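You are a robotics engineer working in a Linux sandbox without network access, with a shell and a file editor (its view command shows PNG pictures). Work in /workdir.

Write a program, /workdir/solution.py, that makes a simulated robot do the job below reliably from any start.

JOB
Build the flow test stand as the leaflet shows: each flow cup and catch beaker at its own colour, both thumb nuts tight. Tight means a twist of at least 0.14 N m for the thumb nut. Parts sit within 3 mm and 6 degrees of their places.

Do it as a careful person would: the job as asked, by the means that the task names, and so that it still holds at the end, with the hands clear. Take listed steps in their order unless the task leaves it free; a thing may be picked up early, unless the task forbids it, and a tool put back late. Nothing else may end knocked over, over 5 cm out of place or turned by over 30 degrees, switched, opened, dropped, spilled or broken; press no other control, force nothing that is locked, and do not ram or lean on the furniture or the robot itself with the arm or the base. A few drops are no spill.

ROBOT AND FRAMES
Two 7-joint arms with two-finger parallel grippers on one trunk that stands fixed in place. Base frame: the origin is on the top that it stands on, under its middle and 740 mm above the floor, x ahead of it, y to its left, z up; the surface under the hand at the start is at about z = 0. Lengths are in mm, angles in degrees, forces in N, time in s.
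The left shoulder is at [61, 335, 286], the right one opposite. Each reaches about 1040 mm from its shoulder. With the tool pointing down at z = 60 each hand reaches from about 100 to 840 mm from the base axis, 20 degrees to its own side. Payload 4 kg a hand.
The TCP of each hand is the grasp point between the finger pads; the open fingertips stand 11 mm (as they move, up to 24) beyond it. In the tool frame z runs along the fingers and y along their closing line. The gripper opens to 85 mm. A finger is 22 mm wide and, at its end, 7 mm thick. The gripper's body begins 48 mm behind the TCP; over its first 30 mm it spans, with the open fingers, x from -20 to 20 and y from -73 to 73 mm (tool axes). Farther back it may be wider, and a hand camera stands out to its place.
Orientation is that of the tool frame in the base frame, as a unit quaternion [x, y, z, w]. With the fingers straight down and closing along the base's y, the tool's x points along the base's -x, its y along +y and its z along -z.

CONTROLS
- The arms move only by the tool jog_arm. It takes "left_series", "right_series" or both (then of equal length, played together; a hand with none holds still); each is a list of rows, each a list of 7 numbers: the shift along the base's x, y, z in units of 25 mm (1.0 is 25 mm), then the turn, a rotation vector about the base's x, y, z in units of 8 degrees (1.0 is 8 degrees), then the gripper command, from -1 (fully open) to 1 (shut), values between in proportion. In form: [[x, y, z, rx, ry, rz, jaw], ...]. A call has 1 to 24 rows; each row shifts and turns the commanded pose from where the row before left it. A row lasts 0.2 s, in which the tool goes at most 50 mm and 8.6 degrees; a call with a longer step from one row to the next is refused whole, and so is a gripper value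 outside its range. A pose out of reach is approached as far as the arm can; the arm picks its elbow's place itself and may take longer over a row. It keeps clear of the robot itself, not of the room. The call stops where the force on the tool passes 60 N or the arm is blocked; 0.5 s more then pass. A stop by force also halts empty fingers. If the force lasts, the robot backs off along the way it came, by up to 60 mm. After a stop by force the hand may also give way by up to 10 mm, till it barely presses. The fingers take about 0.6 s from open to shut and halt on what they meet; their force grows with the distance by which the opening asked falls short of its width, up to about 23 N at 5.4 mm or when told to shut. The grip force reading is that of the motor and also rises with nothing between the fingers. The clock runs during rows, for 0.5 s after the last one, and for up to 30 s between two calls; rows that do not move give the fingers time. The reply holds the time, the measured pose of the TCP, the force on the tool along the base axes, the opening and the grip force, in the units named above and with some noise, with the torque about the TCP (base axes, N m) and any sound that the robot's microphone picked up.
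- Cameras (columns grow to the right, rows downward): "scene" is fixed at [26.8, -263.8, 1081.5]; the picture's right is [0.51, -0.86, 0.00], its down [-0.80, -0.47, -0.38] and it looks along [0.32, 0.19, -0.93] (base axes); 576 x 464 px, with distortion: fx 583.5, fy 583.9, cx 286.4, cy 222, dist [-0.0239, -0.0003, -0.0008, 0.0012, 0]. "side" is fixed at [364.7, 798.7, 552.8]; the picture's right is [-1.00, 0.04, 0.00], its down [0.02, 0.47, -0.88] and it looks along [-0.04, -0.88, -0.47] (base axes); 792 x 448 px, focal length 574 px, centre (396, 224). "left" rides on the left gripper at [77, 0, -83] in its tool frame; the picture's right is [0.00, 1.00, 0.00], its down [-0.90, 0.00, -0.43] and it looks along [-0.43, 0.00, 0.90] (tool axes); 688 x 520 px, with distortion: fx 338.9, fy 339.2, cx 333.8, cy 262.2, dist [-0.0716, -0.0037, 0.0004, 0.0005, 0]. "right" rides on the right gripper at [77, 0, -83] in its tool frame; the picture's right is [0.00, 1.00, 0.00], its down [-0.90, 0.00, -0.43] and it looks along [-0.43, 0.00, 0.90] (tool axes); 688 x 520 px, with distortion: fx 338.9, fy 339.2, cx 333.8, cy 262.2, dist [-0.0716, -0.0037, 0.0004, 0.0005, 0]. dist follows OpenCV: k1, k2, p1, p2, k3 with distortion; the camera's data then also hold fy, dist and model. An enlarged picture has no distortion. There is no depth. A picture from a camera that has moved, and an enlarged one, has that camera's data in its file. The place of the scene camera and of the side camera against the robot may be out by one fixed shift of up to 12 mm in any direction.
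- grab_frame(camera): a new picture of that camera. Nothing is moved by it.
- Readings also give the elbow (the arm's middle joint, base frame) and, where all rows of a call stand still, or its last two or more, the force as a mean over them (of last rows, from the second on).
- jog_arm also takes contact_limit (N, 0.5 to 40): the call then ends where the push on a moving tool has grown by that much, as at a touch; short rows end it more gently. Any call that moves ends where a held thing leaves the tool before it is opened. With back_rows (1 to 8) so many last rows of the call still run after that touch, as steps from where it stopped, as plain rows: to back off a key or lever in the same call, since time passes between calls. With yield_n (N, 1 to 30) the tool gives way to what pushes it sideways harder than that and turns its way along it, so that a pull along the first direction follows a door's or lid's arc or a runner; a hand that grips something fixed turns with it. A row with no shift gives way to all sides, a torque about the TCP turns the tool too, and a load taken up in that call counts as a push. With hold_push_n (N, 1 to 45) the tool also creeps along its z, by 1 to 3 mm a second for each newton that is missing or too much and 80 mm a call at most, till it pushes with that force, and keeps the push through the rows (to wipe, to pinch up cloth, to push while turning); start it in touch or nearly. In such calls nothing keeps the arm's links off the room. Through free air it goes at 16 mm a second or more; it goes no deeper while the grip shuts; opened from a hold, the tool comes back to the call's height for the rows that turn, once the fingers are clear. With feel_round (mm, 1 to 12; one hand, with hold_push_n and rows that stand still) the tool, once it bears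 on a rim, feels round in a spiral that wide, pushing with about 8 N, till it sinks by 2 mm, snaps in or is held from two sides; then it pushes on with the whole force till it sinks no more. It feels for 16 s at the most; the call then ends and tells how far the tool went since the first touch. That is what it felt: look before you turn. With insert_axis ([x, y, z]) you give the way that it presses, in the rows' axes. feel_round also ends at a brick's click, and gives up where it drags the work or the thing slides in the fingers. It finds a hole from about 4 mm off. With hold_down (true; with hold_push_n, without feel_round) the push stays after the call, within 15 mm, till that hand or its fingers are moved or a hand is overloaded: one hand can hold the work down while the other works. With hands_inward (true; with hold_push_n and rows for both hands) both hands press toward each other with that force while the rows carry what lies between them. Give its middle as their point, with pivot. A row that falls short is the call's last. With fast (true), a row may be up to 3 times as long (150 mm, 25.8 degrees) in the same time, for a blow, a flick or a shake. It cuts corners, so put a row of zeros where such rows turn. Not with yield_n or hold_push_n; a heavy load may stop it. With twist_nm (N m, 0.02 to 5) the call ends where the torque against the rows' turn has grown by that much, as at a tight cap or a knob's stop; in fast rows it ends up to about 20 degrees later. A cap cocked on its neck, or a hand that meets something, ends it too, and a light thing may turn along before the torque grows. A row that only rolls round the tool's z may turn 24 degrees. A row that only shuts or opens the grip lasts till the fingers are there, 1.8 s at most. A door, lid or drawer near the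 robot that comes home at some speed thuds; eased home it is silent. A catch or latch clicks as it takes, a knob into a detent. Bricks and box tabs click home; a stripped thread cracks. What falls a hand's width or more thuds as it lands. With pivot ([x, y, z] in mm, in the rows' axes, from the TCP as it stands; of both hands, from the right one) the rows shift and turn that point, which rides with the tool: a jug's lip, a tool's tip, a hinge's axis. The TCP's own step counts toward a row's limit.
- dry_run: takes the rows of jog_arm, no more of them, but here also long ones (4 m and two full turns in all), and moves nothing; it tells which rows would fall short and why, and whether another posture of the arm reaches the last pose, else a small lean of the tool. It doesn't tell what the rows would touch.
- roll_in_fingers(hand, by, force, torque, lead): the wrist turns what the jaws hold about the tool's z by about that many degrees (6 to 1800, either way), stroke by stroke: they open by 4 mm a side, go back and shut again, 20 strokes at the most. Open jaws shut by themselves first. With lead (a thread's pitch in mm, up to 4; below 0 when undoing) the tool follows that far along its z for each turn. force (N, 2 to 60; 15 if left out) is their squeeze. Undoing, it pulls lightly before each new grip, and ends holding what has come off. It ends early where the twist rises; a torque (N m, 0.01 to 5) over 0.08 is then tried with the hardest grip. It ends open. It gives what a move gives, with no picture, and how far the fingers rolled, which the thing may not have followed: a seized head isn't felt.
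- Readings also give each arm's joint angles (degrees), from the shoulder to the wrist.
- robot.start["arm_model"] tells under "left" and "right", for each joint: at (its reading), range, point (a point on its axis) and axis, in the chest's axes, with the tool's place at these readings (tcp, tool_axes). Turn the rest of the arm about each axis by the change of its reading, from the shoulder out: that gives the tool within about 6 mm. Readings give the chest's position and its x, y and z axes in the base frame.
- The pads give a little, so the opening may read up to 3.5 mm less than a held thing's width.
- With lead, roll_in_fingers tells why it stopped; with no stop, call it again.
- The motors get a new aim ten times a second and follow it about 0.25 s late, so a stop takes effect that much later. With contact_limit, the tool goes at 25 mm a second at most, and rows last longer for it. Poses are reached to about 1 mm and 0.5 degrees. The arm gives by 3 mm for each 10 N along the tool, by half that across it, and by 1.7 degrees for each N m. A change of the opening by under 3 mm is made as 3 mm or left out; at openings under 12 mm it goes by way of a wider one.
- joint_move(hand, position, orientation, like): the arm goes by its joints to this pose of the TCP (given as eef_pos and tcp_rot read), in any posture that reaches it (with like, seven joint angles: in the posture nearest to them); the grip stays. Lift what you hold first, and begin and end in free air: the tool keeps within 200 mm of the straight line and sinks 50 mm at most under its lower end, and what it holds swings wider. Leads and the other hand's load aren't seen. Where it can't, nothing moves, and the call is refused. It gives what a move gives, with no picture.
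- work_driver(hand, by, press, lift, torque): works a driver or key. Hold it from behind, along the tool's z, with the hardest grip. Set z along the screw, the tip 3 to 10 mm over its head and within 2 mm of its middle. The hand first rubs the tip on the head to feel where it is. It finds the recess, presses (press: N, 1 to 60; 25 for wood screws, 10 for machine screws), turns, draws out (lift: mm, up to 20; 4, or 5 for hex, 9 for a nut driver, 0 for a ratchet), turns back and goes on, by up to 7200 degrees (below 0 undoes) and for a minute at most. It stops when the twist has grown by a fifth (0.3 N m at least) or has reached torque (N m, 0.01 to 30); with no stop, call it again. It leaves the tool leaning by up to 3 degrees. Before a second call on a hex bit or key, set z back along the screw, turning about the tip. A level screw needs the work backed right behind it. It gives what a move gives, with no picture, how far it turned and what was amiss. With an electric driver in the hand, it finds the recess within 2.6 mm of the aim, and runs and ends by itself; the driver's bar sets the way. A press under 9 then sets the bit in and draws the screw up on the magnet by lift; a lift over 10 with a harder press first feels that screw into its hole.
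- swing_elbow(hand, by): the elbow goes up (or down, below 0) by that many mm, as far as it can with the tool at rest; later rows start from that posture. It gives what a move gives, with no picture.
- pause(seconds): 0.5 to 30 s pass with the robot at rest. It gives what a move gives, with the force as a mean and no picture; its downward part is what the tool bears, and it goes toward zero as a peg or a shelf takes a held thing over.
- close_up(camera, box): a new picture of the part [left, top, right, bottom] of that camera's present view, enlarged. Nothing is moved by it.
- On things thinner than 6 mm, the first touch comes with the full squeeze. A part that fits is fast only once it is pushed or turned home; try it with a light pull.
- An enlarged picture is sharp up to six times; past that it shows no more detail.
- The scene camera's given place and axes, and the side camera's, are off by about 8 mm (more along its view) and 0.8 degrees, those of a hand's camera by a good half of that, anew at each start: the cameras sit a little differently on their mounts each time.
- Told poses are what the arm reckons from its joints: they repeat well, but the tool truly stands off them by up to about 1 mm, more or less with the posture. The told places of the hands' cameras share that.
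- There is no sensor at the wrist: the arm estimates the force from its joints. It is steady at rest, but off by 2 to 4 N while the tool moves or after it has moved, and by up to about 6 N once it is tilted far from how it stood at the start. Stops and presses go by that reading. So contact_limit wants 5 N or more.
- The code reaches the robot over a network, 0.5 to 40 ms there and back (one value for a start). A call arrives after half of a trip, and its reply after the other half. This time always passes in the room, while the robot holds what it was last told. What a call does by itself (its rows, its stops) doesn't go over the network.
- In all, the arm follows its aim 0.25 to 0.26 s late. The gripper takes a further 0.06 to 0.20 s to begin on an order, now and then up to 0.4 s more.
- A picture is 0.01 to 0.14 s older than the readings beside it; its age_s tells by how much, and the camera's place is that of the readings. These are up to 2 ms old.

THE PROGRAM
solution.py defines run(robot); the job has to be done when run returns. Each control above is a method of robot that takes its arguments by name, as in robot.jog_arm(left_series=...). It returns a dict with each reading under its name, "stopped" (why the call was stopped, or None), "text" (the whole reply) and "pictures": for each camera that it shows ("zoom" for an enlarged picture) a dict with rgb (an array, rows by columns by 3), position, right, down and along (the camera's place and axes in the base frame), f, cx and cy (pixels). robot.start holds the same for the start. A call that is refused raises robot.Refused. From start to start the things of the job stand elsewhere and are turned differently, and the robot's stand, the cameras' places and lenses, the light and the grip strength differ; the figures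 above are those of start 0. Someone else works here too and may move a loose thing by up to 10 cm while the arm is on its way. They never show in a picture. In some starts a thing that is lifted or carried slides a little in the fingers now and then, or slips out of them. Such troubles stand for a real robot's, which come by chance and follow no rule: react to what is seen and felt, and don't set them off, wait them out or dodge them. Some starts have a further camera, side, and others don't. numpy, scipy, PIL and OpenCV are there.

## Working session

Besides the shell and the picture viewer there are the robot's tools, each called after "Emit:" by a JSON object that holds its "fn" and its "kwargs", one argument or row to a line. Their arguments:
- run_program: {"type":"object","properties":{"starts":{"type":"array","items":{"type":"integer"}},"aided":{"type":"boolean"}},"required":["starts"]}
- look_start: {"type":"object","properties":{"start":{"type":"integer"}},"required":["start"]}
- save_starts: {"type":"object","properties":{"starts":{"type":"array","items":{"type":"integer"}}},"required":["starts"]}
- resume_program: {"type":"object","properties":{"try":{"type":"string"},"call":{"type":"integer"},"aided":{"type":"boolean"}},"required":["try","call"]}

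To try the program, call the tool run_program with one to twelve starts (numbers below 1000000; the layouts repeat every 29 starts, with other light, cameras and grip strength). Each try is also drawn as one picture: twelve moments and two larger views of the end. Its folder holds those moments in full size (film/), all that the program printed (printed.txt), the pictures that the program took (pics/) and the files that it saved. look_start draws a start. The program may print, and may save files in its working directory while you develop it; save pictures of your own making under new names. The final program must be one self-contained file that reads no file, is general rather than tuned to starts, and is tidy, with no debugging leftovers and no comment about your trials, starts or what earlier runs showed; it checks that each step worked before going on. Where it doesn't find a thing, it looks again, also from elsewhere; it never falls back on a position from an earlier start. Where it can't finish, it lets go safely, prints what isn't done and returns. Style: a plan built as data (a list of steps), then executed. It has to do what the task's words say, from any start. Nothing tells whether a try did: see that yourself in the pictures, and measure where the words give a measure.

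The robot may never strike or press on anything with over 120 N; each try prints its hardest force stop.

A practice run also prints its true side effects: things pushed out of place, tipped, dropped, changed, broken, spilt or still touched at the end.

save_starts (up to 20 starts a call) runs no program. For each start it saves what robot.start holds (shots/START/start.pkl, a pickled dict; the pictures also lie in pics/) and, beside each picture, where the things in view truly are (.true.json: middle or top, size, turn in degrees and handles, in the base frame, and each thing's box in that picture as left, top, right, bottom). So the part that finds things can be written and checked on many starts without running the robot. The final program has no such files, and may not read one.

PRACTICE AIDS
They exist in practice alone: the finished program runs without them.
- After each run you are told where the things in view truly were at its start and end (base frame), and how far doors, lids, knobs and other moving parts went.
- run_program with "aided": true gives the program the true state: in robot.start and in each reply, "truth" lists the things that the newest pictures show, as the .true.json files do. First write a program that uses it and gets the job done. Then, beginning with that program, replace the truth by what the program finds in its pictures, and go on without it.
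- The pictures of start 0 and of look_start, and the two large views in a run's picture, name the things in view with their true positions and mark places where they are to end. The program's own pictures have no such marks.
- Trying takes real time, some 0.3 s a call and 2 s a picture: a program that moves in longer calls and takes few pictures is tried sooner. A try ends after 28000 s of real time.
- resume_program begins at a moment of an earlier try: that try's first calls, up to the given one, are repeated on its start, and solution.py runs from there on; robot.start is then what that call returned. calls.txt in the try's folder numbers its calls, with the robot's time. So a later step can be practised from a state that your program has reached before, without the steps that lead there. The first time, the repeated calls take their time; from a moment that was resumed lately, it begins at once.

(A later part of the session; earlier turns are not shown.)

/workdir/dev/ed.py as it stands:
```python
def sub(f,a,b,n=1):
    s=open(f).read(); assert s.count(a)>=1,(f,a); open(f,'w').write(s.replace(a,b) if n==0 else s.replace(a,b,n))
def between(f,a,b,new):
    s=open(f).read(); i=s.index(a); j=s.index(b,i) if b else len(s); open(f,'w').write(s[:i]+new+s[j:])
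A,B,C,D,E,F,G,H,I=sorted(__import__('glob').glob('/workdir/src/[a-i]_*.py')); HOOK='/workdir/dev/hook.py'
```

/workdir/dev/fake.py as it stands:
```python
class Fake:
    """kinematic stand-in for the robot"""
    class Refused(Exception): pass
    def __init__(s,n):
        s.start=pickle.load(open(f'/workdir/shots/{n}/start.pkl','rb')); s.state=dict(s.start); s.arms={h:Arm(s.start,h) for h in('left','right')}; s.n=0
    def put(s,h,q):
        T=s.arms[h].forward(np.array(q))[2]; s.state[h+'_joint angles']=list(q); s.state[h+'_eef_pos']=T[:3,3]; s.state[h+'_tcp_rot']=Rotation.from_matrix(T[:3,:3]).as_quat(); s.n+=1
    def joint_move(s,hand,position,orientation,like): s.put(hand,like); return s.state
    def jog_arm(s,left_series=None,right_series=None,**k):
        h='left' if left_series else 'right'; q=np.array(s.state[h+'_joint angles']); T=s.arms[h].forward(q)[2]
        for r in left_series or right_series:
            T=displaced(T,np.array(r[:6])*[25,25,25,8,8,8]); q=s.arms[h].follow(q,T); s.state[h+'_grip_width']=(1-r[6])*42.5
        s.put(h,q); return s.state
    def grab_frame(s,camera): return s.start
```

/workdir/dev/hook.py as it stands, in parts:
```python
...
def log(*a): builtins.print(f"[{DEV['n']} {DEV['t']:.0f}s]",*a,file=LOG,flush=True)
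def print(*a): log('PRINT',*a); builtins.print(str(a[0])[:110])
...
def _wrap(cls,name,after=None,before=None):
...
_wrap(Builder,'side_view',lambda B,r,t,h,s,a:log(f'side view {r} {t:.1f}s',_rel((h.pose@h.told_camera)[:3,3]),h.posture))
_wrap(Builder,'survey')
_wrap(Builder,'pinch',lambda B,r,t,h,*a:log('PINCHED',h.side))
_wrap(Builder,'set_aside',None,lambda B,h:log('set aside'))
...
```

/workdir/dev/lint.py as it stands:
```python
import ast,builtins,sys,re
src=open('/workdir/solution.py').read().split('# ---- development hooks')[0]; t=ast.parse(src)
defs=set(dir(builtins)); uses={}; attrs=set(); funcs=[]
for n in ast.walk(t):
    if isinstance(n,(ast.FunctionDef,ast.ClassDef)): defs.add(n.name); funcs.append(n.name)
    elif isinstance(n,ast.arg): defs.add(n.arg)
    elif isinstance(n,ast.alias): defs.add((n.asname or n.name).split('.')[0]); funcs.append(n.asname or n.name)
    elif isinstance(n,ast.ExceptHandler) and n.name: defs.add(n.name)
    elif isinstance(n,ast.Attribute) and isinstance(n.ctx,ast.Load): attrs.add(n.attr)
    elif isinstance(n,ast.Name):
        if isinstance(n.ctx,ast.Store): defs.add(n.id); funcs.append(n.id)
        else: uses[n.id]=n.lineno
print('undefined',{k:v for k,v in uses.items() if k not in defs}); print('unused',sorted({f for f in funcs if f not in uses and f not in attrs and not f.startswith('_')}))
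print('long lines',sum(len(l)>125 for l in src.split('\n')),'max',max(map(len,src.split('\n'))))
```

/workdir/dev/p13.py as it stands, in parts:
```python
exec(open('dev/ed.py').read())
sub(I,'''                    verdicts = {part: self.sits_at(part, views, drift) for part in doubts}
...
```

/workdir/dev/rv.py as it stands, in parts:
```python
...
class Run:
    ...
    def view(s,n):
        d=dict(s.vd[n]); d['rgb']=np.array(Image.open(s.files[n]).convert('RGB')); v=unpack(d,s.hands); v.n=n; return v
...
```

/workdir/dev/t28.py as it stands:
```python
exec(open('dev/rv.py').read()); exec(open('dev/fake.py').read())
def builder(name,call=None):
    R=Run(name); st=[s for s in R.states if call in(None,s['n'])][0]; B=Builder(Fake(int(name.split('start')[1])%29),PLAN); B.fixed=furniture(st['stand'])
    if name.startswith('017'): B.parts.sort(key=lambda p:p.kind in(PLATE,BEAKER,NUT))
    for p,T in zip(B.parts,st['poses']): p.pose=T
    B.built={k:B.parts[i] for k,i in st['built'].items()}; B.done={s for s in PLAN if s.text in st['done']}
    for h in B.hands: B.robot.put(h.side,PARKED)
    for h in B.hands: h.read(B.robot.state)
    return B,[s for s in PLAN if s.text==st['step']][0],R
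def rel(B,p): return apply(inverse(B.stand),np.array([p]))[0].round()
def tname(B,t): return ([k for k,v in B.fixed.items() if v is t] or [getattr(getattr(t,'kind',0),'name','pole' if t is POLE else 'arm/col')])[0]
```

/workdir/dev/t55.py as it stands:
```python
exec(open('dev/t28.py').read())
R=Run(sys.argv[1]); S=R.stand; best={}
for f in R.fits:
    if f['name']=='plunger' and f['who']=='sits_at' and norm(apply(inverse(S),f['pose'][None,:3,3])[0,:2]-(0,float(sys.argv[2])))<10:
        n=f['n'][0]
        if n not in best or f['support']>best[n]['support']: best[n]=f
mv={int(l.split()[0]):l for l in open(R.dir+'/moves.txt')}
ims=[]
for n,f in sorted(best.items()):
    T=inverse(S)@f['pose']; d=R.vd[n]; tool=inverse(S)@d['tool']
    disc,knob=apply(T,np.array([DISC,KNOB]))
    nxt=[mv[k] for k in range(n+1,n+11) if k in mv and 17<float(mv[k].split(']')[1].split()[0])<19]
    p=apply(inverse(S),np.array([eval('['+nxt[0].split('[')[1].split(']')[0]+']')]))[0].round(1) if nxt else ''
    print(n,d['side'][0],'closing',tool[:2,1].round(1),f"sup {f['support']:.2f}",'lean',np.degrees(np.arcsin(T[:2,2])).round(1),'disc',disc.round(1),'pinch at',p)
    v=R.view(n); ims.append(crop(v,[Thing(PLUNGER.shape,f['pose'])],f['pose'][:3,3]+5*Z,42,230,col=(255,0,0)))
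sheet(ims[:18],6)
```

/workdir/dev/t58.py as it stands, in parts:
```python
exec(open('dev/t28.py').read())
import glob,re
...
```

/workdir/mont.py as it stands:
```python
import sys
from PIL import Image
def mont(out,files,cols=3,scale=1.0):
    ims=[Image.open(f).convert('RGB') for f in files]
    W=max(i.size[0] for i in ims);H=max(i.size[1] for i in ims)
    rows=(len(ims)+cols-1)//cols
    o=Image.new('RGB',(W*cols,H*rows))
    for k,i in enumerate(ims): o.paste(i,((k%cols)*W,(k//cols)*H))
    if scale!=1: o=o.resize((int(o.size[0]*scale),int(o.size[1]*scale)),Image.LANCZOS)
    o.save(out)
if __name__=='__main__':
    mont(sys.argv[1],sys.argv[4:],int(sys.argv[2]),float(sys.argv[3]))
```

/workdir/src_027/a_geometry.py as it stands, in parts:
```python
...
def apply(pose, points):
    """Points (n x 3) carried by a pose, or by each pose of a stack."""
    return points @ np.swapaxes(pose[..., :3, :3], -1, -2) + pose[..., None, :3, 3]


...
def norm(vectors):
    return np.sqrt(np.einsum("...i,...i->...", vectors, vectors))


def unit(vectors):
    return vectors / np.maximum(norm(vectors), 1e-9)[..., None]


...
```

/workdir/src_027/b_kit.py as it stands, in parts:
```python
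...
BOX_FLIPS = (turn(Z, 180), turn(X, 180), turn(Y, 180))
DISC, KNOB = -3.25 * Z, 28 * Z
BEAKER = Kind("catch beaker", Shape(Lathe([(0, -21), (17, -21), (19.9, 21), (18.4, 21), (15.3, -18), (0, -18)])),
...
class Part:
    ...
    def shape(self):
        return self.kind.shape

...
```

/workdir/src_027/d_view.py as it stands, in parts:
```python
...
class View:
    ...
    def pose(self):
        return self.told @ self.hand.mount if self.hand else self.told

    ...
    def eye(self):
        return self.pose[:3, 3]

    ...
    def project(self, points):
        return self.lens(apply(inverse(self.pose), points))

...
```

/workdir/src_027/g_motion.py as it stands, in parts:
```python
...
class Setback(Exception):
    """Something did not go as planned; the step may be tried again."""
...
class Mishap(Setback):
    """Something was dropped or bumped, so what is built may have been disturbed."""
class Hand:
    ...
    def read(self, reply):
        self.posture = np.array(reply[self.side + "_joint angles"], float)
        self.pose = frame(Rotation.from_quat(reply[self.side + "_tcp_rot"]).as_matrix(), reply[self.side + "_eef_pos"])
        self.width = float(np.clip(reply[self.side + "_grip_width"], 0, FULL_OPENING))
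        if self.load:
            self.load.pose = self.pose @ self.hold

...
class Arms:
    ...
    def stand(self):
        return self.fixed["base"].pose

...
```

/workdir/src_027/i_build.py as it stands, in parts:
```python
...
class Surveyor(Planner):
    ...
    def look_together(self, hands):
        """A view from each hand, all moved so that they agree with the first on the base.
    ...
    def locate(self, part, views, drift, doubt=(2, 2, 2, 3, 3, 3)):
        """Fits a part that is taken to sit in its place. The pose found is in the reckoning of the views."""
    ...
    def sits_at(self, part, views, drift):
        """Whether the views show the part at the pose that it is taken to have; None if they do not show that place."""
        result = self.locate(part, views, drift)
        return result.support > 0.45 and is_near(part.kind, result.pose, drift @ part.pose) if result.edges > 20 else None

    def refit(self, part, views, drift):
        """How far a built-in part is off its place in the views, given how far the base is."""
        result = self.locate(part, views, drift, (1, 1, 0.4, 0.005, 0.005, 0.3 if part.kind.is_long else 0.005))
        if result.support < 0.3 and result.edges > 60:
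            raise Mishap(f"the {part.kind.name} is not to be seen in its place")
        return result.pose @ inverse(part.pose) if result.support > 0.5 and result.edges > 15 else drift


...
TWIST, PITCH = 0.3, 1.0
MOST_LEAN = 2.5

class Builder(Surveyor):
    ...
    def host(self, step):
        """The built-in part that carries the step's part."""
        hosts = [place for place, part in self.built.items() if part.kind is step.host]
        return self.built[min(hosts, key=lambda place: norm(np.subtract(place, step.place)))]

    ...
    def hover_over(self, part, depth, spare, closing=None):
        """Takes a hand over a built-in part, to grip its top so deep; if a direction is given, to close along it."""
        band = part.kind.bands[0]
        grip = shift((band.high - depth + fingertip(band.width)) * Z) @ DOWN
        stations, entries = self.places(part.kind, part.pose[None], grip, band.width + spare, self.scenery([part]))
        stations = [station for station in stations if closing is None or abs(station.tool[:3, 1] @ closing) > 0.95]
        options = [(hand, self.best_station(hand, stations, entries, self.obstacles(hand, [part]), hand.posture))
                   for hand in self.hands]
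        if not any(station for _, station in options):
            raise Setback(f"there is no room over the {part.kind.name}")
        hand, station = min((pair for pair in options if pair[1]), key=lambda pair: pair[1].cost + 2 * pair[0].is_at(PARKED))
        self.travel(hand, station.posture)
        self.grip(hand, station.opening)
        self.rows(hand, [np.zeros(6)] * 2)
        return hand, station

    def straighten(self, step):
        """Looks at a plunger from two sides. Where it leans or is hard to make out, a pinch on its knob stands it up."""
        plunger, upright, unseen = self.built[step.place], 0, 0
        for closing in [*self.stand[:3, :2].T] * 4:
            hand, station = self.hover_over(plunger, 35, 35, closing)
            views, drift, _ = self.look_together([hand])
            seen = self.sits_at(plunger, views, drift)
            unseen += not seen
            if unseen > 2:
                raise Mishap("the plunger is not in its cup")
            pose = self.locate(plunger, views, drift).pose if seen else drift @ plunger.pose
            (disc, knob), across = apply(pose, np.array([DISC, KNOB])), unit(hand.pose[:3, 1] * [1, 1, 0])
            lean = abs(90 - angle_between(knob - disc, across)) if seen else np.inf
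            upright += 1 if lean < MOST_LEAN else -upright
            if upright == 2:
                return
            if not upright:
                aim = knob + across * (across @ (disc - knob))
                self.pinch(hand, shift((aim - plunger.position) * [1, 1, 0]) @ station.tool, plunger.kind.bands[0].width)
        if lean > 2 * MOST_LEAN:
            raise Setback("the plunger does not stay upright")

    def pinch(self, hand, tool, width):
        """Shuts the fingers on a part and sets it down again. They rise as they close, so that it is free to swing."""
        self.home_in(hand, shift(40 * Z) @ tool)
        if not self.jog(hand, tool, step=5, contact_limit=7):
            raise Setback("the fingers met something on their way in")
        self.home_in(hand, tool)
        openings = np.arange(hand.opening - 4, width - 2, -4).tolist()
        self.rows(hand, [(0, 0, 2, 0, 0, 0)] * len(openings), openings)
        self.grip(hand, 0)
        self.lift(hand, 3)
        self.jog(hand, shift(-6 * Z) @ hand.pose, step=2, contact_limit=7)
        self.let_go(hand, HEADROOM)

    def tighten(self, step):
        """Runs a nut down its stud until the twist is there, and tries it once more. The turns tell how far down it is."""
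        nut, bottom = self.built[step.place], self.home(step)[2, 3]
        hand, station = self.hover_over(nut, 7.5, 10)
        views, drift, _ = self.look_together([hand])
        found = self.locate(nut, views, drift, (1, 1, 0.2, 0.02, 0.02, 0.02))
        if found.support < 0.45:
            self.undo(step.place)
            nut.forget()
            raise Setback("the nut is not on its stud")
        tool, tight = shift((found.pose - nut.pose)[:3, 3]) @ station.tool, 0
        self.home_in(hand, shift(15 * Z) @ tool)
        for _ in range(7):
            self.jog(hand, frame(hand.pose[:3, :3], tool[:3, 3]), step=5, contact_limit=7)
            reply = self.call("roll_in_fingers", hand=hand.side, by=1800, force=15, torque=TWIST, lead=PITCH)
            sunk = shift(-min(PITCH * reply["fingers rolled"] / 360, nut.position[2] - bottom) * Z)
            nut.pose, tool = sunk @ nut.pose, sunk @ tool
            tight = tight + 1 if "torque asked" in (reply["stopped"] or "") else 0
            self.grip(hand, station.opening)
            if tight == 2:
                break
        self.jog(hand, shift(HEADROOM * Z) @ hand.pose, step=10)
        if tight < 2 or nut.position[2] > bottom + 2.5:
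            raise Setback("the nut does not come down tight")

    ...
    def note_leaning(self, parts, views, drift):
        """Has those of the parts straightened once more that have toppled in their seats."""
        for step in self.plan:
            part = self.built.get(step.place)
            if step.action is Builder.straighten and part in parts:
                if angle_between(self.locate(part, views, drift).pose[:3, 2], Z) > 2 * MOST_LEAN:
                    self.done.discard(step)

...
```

```bash
cd /workdir && cat > /tmp/e2.py <<'EOF'
exec(open('dev/ed.py').read())
between(I,'    def straighten(self, step):','    def pinch(self, hand, tool, width):','''    def lean(self, plunger):
        """Which way a plunger leans, and by how many degrees. Each of two views tells best the share across it."""
        weights, pulls = [], []
        for closing in self.stand[:3, :2].T:
            hand, _ = self.hover_over(plunger, 35, 35, closing)
            views, drift, _ = self.look_together([hand])
            if self.sits_at(plunger, views, drift):
                weights.append(np.outer(hand.pose[:3, 1], hand.pose[:3, 1]) + 0.1 * np.eye(3))
                pulls.append(weights[-1] @ np.degrees(self.locate(plunger, views, drift).pose[:3, 2] * [1, 1, 0]))
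        if not weights:
            raise Mishap("the plunger is not in its cup")
        return np.linalg.solve(sum(weights), sum(pulls))

    def straighten(self, step):
        """Stands a plunger upright that leans in its cup, by pinching its knob along the lean."""
        plunger = self.built[step.place]
        for limit in np.linspace(MOST_LEAN / 2, MOST_LEAN, 6):
            lean = self.lean(plunger)
            if norm(lean) < limit:
                return
            hand, station = self.hover_over(plunger, 35, 35, unit(lean))
            views, drift, _ = self.look_together([hand])
            self.pinch(hand, self.refit(self.host(step), views, drift) @ station.tool, plunger.kind.bands[0].width)
        raise Setback("the plunger does not stay upright")

''')
sub(I,'''        stations = [station for station in stations if closing is None or abs(station.tool[:3, 1] @ closing) > 0.95]
''','''        if closing is not None:
            stations = [each._replace(cost=each.cost + 100 * (1 - abs(each.tool[:3, 1] @ closing))) for each in stations]
''')
sub(I,'MOST_LEAN = 2.5','MOST_LEAN = 5.0')
sub(I,'Z) > 2 * MOST_LEAN:','Z) > MOST_LEAN:')
sub(B,'DISC, KNOB = -3.25 * Z, 28 * Z','DISC = -3.25 * Z')
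sub(HOOK,"_wrap(Builder,'survey')","_wrap(Builder,'survey')\n_wrap(Builder,'lean',lambda B,r,t,p:log('LEAN',r[:2].round(1)))")
EOF
python3 /tmp/e2.py; grep -n KNOB src/*.py; sed -i 's/^exec(open(.dev\/t28.py.).read())$/&\nKNOB=28*Z/' dev/t55.py dev/t58.py; python3 build.py dev/hook.py; python3 dev/lint.py; cat dev/resume.txt
```

```text
undefined {}
unused ['run', 'total']
long lines 0 max 125
027_start167 669
```

Emit:
{"fn": "resume_program", "kwargs": {
  "try": "runs/027_start167",
  "call": 669
}}

```text
start 167: the program ran to its end; ended at 1815 s after 143 calls; force stops 0; side effects: none; picture: runs/029_start167/film.png
truly, at the start (base frame, mm): stand leg middle [393.0, -405.0, 66.0], turned -90.0 degrees; stand leg middle [507.0, -471.0, 66.0], turned -84.0 degrees; cup bridge middle [493.0, -90.0, 23.0], turned -90.0 degrees; catch beaker middle [411.0, -356.0, 30.0], turned -90.0 degrees; flow cup middle [335.0, 145.0, 39.0], turned -90.0 degrees; cup plunger middle [299.0, 331.0, 24.0], turned 100.0 degrees; catch beaker middle [256.0, -348.0, 30.0], turned -165.0 degrees; flow cup middle [487.0, 145.0, 39.0], turned -90.0 degrees; cup plunger middle [190.0, 253.0, 37.0], turned 26.0 degrees; catch beaker middle [487.0, -325.0, 30.0], turned -90.0 degrees; flow cup middle [182.0, 172.0, 22.0], turned 90.0 degrees; cup plunger middle [372.0, 227.0, 24.0], turned -163.0 degrees; catch beaker middle [323.0, -353.0, 30.0], turned -121.0 degrees; flow cup middle [411.0, 145.0, 39.0], turned -90.0 degrees; cup plunger middle [368.0, 280.0, 24.0], turned -109.0 degrees; ruled plate middle [373.0, -480.0, 44.0], turned 0.0 degrees
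truly, at the end (base frame, mm): stand leg middle [348.0, -232.0, 80.0], turned -91.0 degrees; stand leg middle [348.0, 52.0, 80.0], turned -91.0 degrees; cup bridge middle [348.0, -89.0, 119.0], turned -90.0 degrees; catch beaker middle [349.0, -3.0, 44.0], turned -2.0 degrees; flow cup middle [349.0, -2.0, 121.0], turned -100.0 degrees; cup plunger middle [349.0, -61.0, 146.0], turned -60.0 degrees; catch beaker middle [348.0, -61.0, 44.0], turned -132.0 degrees; flow cup middle [349.0, -60.0, 121.0], turned -83.0 degrees; cup plunger middle [348.0, -2.0, 146.0], turned 0.0 degrees; catch beaker middle [348.0, -119.0, 44.0], turned -113.0 degrees; flow cup middle [349.0, -119.0, 121.0], turned 94.0 degrees; cup plunger middle [350.0, -177.0, 146.0], turned 59.0 degrees; catch beaker middle [349.0, -177.0, 44.0], turned -32.0 degrees; flow cup middle [349.0, -176.0, 121.0], turned -118.0 degrees; cup plunger middle [350.0, -119.0, 146.0], turned -157.0 degrees; ruled plate middle [393.0, -90.0, 58.0], turned 90.0 degrees
The stand is built.
```

```bash
cd /workdir; grep -E "LEAN|PINCH|STEP|refit cup" runs/029_start167/log.txt | cut -c1-130;  python3 dev/t55.py 029_start167 -87
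```

```text
[670 1593s] ==== STEP plunger upright in the blue cup rss 148 cpu 0
[678 1607s] LEAN [-4.4  2.6]
[682 1612s]     refit cup 1v sup 0.86 n 263 [-0.1 -0.7  0.1  0.  -0.  -0. ]
[694 1629s] PINCHED right
[702 1640s] LEAN [-3.1  2.1]
[706 1646s]     refit cup 1v sup 0.82 n 263 [ 0.3 -0.3  0.1 -0.  -0.  -0. ]
[718 1663s] PINCHED right
[726 1674s] LEAN [-0.   0.2]
[726 1674s] ==== STEP sand timer into the right front ring rss 153 cpu 2
[766 1740s] ==== STEP level into the left front ring rss 160 cpu 7
[794 1787s] ==== STEP last look at the whole stand rss 165 cpu 11
674 r closing [-1. -0.] sup 0.86 lean [-4.4  3. ] disc [  0.4 -87.4 142.8] pinch at 
678 r closing [ 0. -1.] sup 0.80 lean [-4.1  2.5] disc [  0.8 -87.  142.7] pinch at 
698 r closing [ 1. -0.] sup 0.86 lean [-3.1  1.7] disc [  0.5 -86.5 143. ] pinch at 
702 r closing [ 0. -1.] sup 0.85 lean [-3.1  2.1] disc [  1.1 -87.1 142.6] pinch at 
722 r closing [1. 0.] sup 0.92 lean [-0.1  0.4] disc [  1.4 -87.  143.6] pinch at 
726 r closing [ 0. -1.] sup 0.83 lean [0.5 0.2] disc [  1.3 -87.5 142.1] pinch at 
801 r closing [-0.4 -0.7] sup 0.89 lean [ 1.7 -1.9] disc [ -0.6 -86.2 142.4] pinch at 
```

```bash
cd /workdir && cat > dev/t59.py <<'EOF'
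# end views of a run's starts: t59.py RUNPREFIX
exec(open('dev/t28.py').read())
import glob
ims=[]
for d in sorted(glob.glob(f'runs/{sys.argv[1]}_start*')):
    R=Run(d.split('/')[1]); S=R.stand; L=open(d+'/log.txt').read().split('\n')
    n0=[int(l[1:].split()[0]) for l in L if '==== STEP' in l][-1]
    n=[k for k in R.vd if k>n0][:1] or [max(R.vd)]
    v=R.view(n[0]); pts=v.project(apply(S,np.array([[-20,0,80.],[-20,0,180.]])))
    up=pts[1]-pts[0]; ang=np.degrees(np.arctan2(up[0],-up[1]))
    k=470/(400*v.focal[0]/norm(apply(S,np.array([[-20,0,80.]]))[0]-v.eye))
    M=cv2.getRotationMatrix2D(tuple(pts[0]),ang,k); M[:,2]+=np.array([235,190])-pts[0]
    im=cv2.warpAffine(v.rgb,M,(470,380),flags=cv2.INTER_CUBIC); im=(255*(im/255.)**.8).astype(np.uint8)
    cv2.putText(im,d.split('start')[1],(4,20),0,.7,(255,255,0),2); ims.append(im)
    tq=[l.split('roll_in_fingers')[1] for l in L if 'roll_in_fingers' in l]
    print(d[5:],'rolls',[(('T' if 'torque asked' in t else '-')+t.split('[')[0].split()[-1]) for t in tq],'pinches',sum('PINCHED' in l for l in L),'leans',[l.split('LEAN ')[1] for l in L if 'LEAN' in l])
while len(ims)%4: ims.append(ims[0]*0)
cv2.imwrite('m0.png',np.vstack([np.hstack(ims[i:i+4]) for i in range(0,len(ims),4)])[...,::-1])
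EOF
python3 dev/t59.py 027
```

```text
027_start167 rolls ['-880.0', '-900.0', 'T465.0', 'T2.0', '-1030.0', '-780.0', 'T465.0', 'T2.0'] pinches 13 leans []
027_start168 rolls ['-880.0', '-900.0', 'T490.0', 'T2.0', '-960.0', '-720.0', 'T553.0', 'T2.0'] pinches 1 leans []
027_start169 rolls ['-850.0', '-900.0', 'T516.0', 'T2.0', '-910.0', '-900.0', 'T464.0', 'T2.0'] pinches 4 leans []
027_start170 rolls ['-1000.0', '-900.0', 'T361.0', 'T2.0', '-910.0', '-900.0', 'T439.0', 'T2.0'] pinches 3 leans []
027_start171 rolls ['-1030.0', '-780.0', 'T439.0', 'T2.0', '-1030.0', '-920.0', 'T310.0', 'T2.0'] pinches 10 leans []
027_start172 rolls ['-1030.0', '-900.0', 'T336.0', 'T105.0', '-900.0', '-910.0', 'T439.0', 'T2.0'] pinches 9 leans []
027_start173 rolls ['-880.0', '-900.0', 'T490.0', 'T2.0', '-870.0', '-900.0', 'T476.0', 'T1.0'] pinches 8 leans []
```

View /workdir/m0.png

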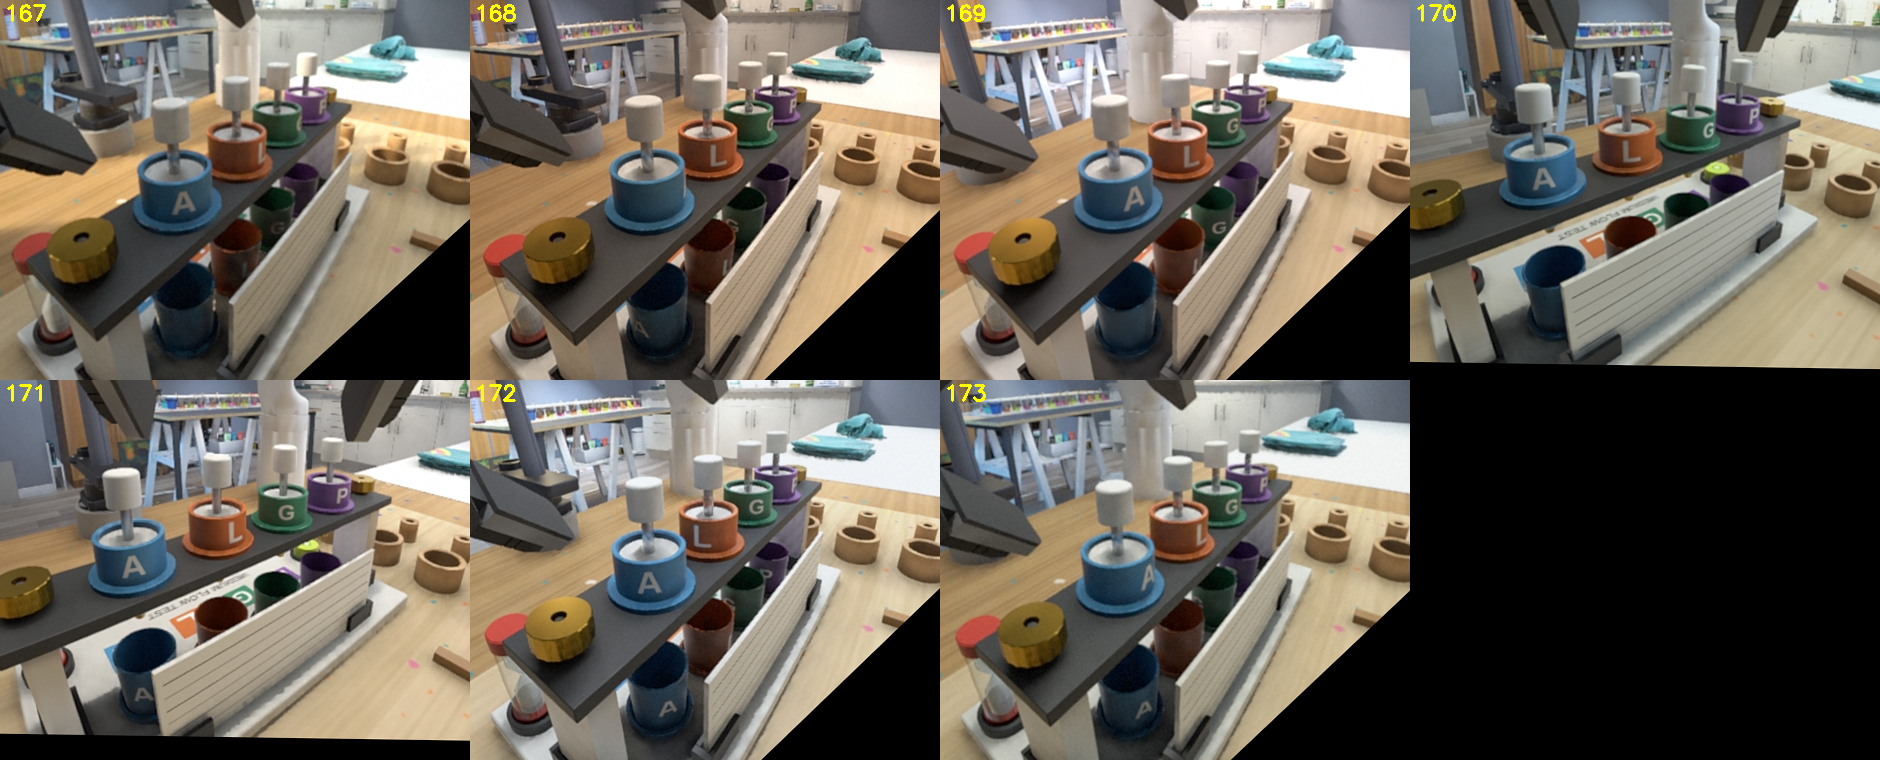

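```bash
cd /workdir && python3 - <<'EOF'
import cv2,glob,numpy as np
ims=[]
for d in sorted(glob.glob('runs/027_start*')):
    im=cv2.imread(sorted(glob.glob(d+'/film/*.png'))[-1]); print(im.shape)
    ims.append(cv2.resize(im,(470,int(470*im.shape[0]/im.shape[1]))))
while len(ims)%4: ims.append(ims[0]*0)
cv2.imwrite('m0.png',np.vstack([np.hstack(ims[i:i+4]) for i in range(0,len(ims),4)]))
EOF
ls *.png | head -30; ls runs/00[1-5]*/pics | head -60; cat shots/0/pics/000_scene.true.json | head -c 1200
```

```text
(400, 640, 3)
(400, 640, 3)
(400, 640, 3)
(400, 640, 3)
(400, 640, 3)
(400, 640, 3)
(400, 640, 3)
m0.png
m1.png
m2.png
runs/003_start6/pics:
000_left.json
000_left.png
000_right.json
000_right.png
000_scene.json
000_scene.png
000_side.json
000_side.png
002_zoom.json
002_zoom.png
003_zoom.json
003_zoom.png
004_zoom.json
004_zoom.png
005_zoom.json
005_zoom.png
006_zoom.json
006_zoom.png
007_zoom.json
007_zoom.png
008_zoom.json
008_zoom.png
009_zoom.json
009_zoom.png
010_zoom.json
010_zoom.png
011_zoom.json
011_zoom.png

runs/004_start6/pics:
000_left.json
000_left.png
000_right.json
000_right.png
000_scene.json
000_scene.png
000_side.json
000_side.png
003_left.json
003_left.png
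004_zoom.json
004_zoom.png
007_left.json
007_left.png
008_zoom.json
008_zoom.png
010_left.json
010_left.png
011_zoom.json
011_zoom.png
013_left.json
013_left.png
014_zoom.json
014_zoom.png
017_left.json
017_left.png
018_zoom.json
018_zoom.png
022_right.json
{"time_s": 0.0, "things": [{"name": "stand leg", "centre": [380.0, -376.0, 66.0], "size": [16.0, 40.0, 114.0], "yaw": -100.0, "tilt": 0, "foot_top_z": [9.0, 123.0], "box": [424, 296, 457, 330]}, {"name": "stand leg", "centre": [620.0, -396.0, 8.0], "size": [16.0, 40.0, 114.0], "yaw": 87.0, "tilt": 90, "foot_top_z": [0.0, 16.0], "box": [477, 225, 497, 250]}, {"name": "cup bridge", "centre": [493.0, -90.0, 23.0], "size": [316.0, 54.0, 8.0], "yaw": -90.0, "tilt": 0, "foot_top_z": [19.0, 27.0], "box": [254, 152, 407, 247]}, {"name": "catch beaker", "centre": [411.0, -325.0, 30.0], "size": [40.0, 38.0, 42.0], "yaw": -90.0, "tilt": 0, "foot_top_z": [9.0, 51.0], "box": [407, 275, 432, 301]}, {"name": "flow cup", "centre": [335.0, 145.0, 39.0], "size": [48.0, 45.0, 56.0], "yaw": -90.0, "tilt": 0, "foot_top_z": [11.0, 67.0], "box": [171, 188, 196, 213]}, {"name": "cup plunger", "centre": [270.0, 115.0, 49.0], "size": [31.0, 30.0, 74.0], "yaw": 27.0, "tilt": 4, "foot_top_z": [11.0, 87.0], "box": [170, 224, 186, 243]}, {"name": "catch beaker", "centre": [217.0, -256.0, 30.0], "size": [40.0, 38.0, 42.0], "yaw": -114.0, "tilt": 0, "foot_top_z": [9.0, 51.0], "box": [325, 348, 348, 373]}, {"name"
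```

View /workdir/runs/027_start171/film.png

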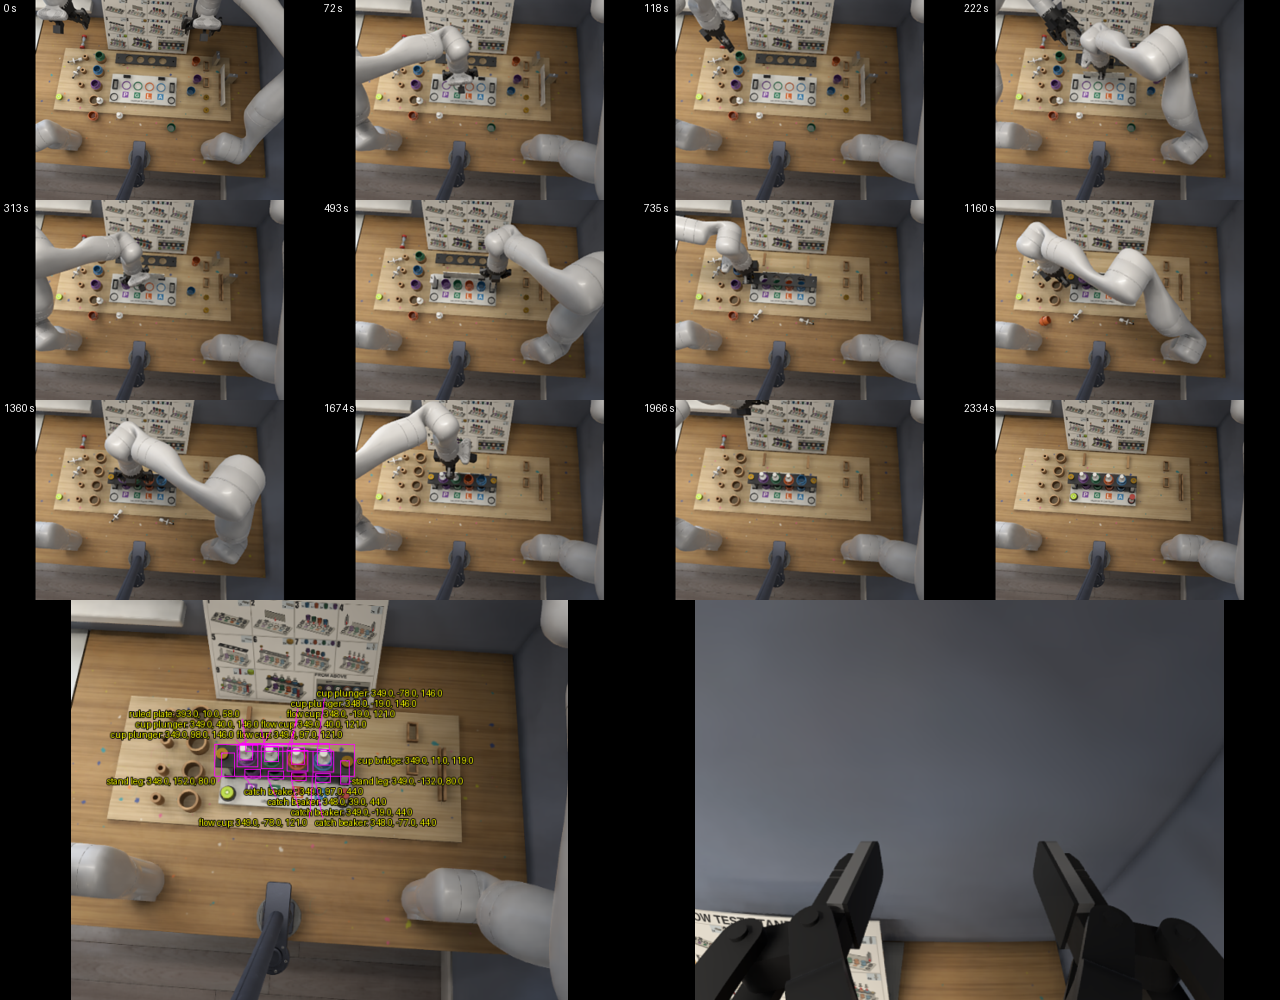

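```bash
cd /workdir && python3 mont.py m1.png 4 0.6 runs/003_start6/pics/0*_zoom.png 2>/dev/null || python3 dev/mont.py m1.png 4 0.6 runs/003_start6/pics/0*_zoom.png; python3 -c "
import cv2;print(cv2.imread('m1.png').shape)"; ls runs/004_start6/pics/*zoom.png
```

```text
(829, 1382, 3)
runs/004_start6/pics/004_zoom.png
runs/004_start6/pics/008_zoom.png
runs/004_start6/pics/011_zoom.png
runs/004_start6/pics/014_zoom.png
runs/004_start6/pics/018_zoom.png
runs/004_start6/pics/023_zoom.png
runs/004_start6/pics/026_zoom.png
runs/004_start6/pics/030_zoom.png
runs/004_start6/pics/033_zoom.png
runs/004_start6/pics/037_zoom.png
```

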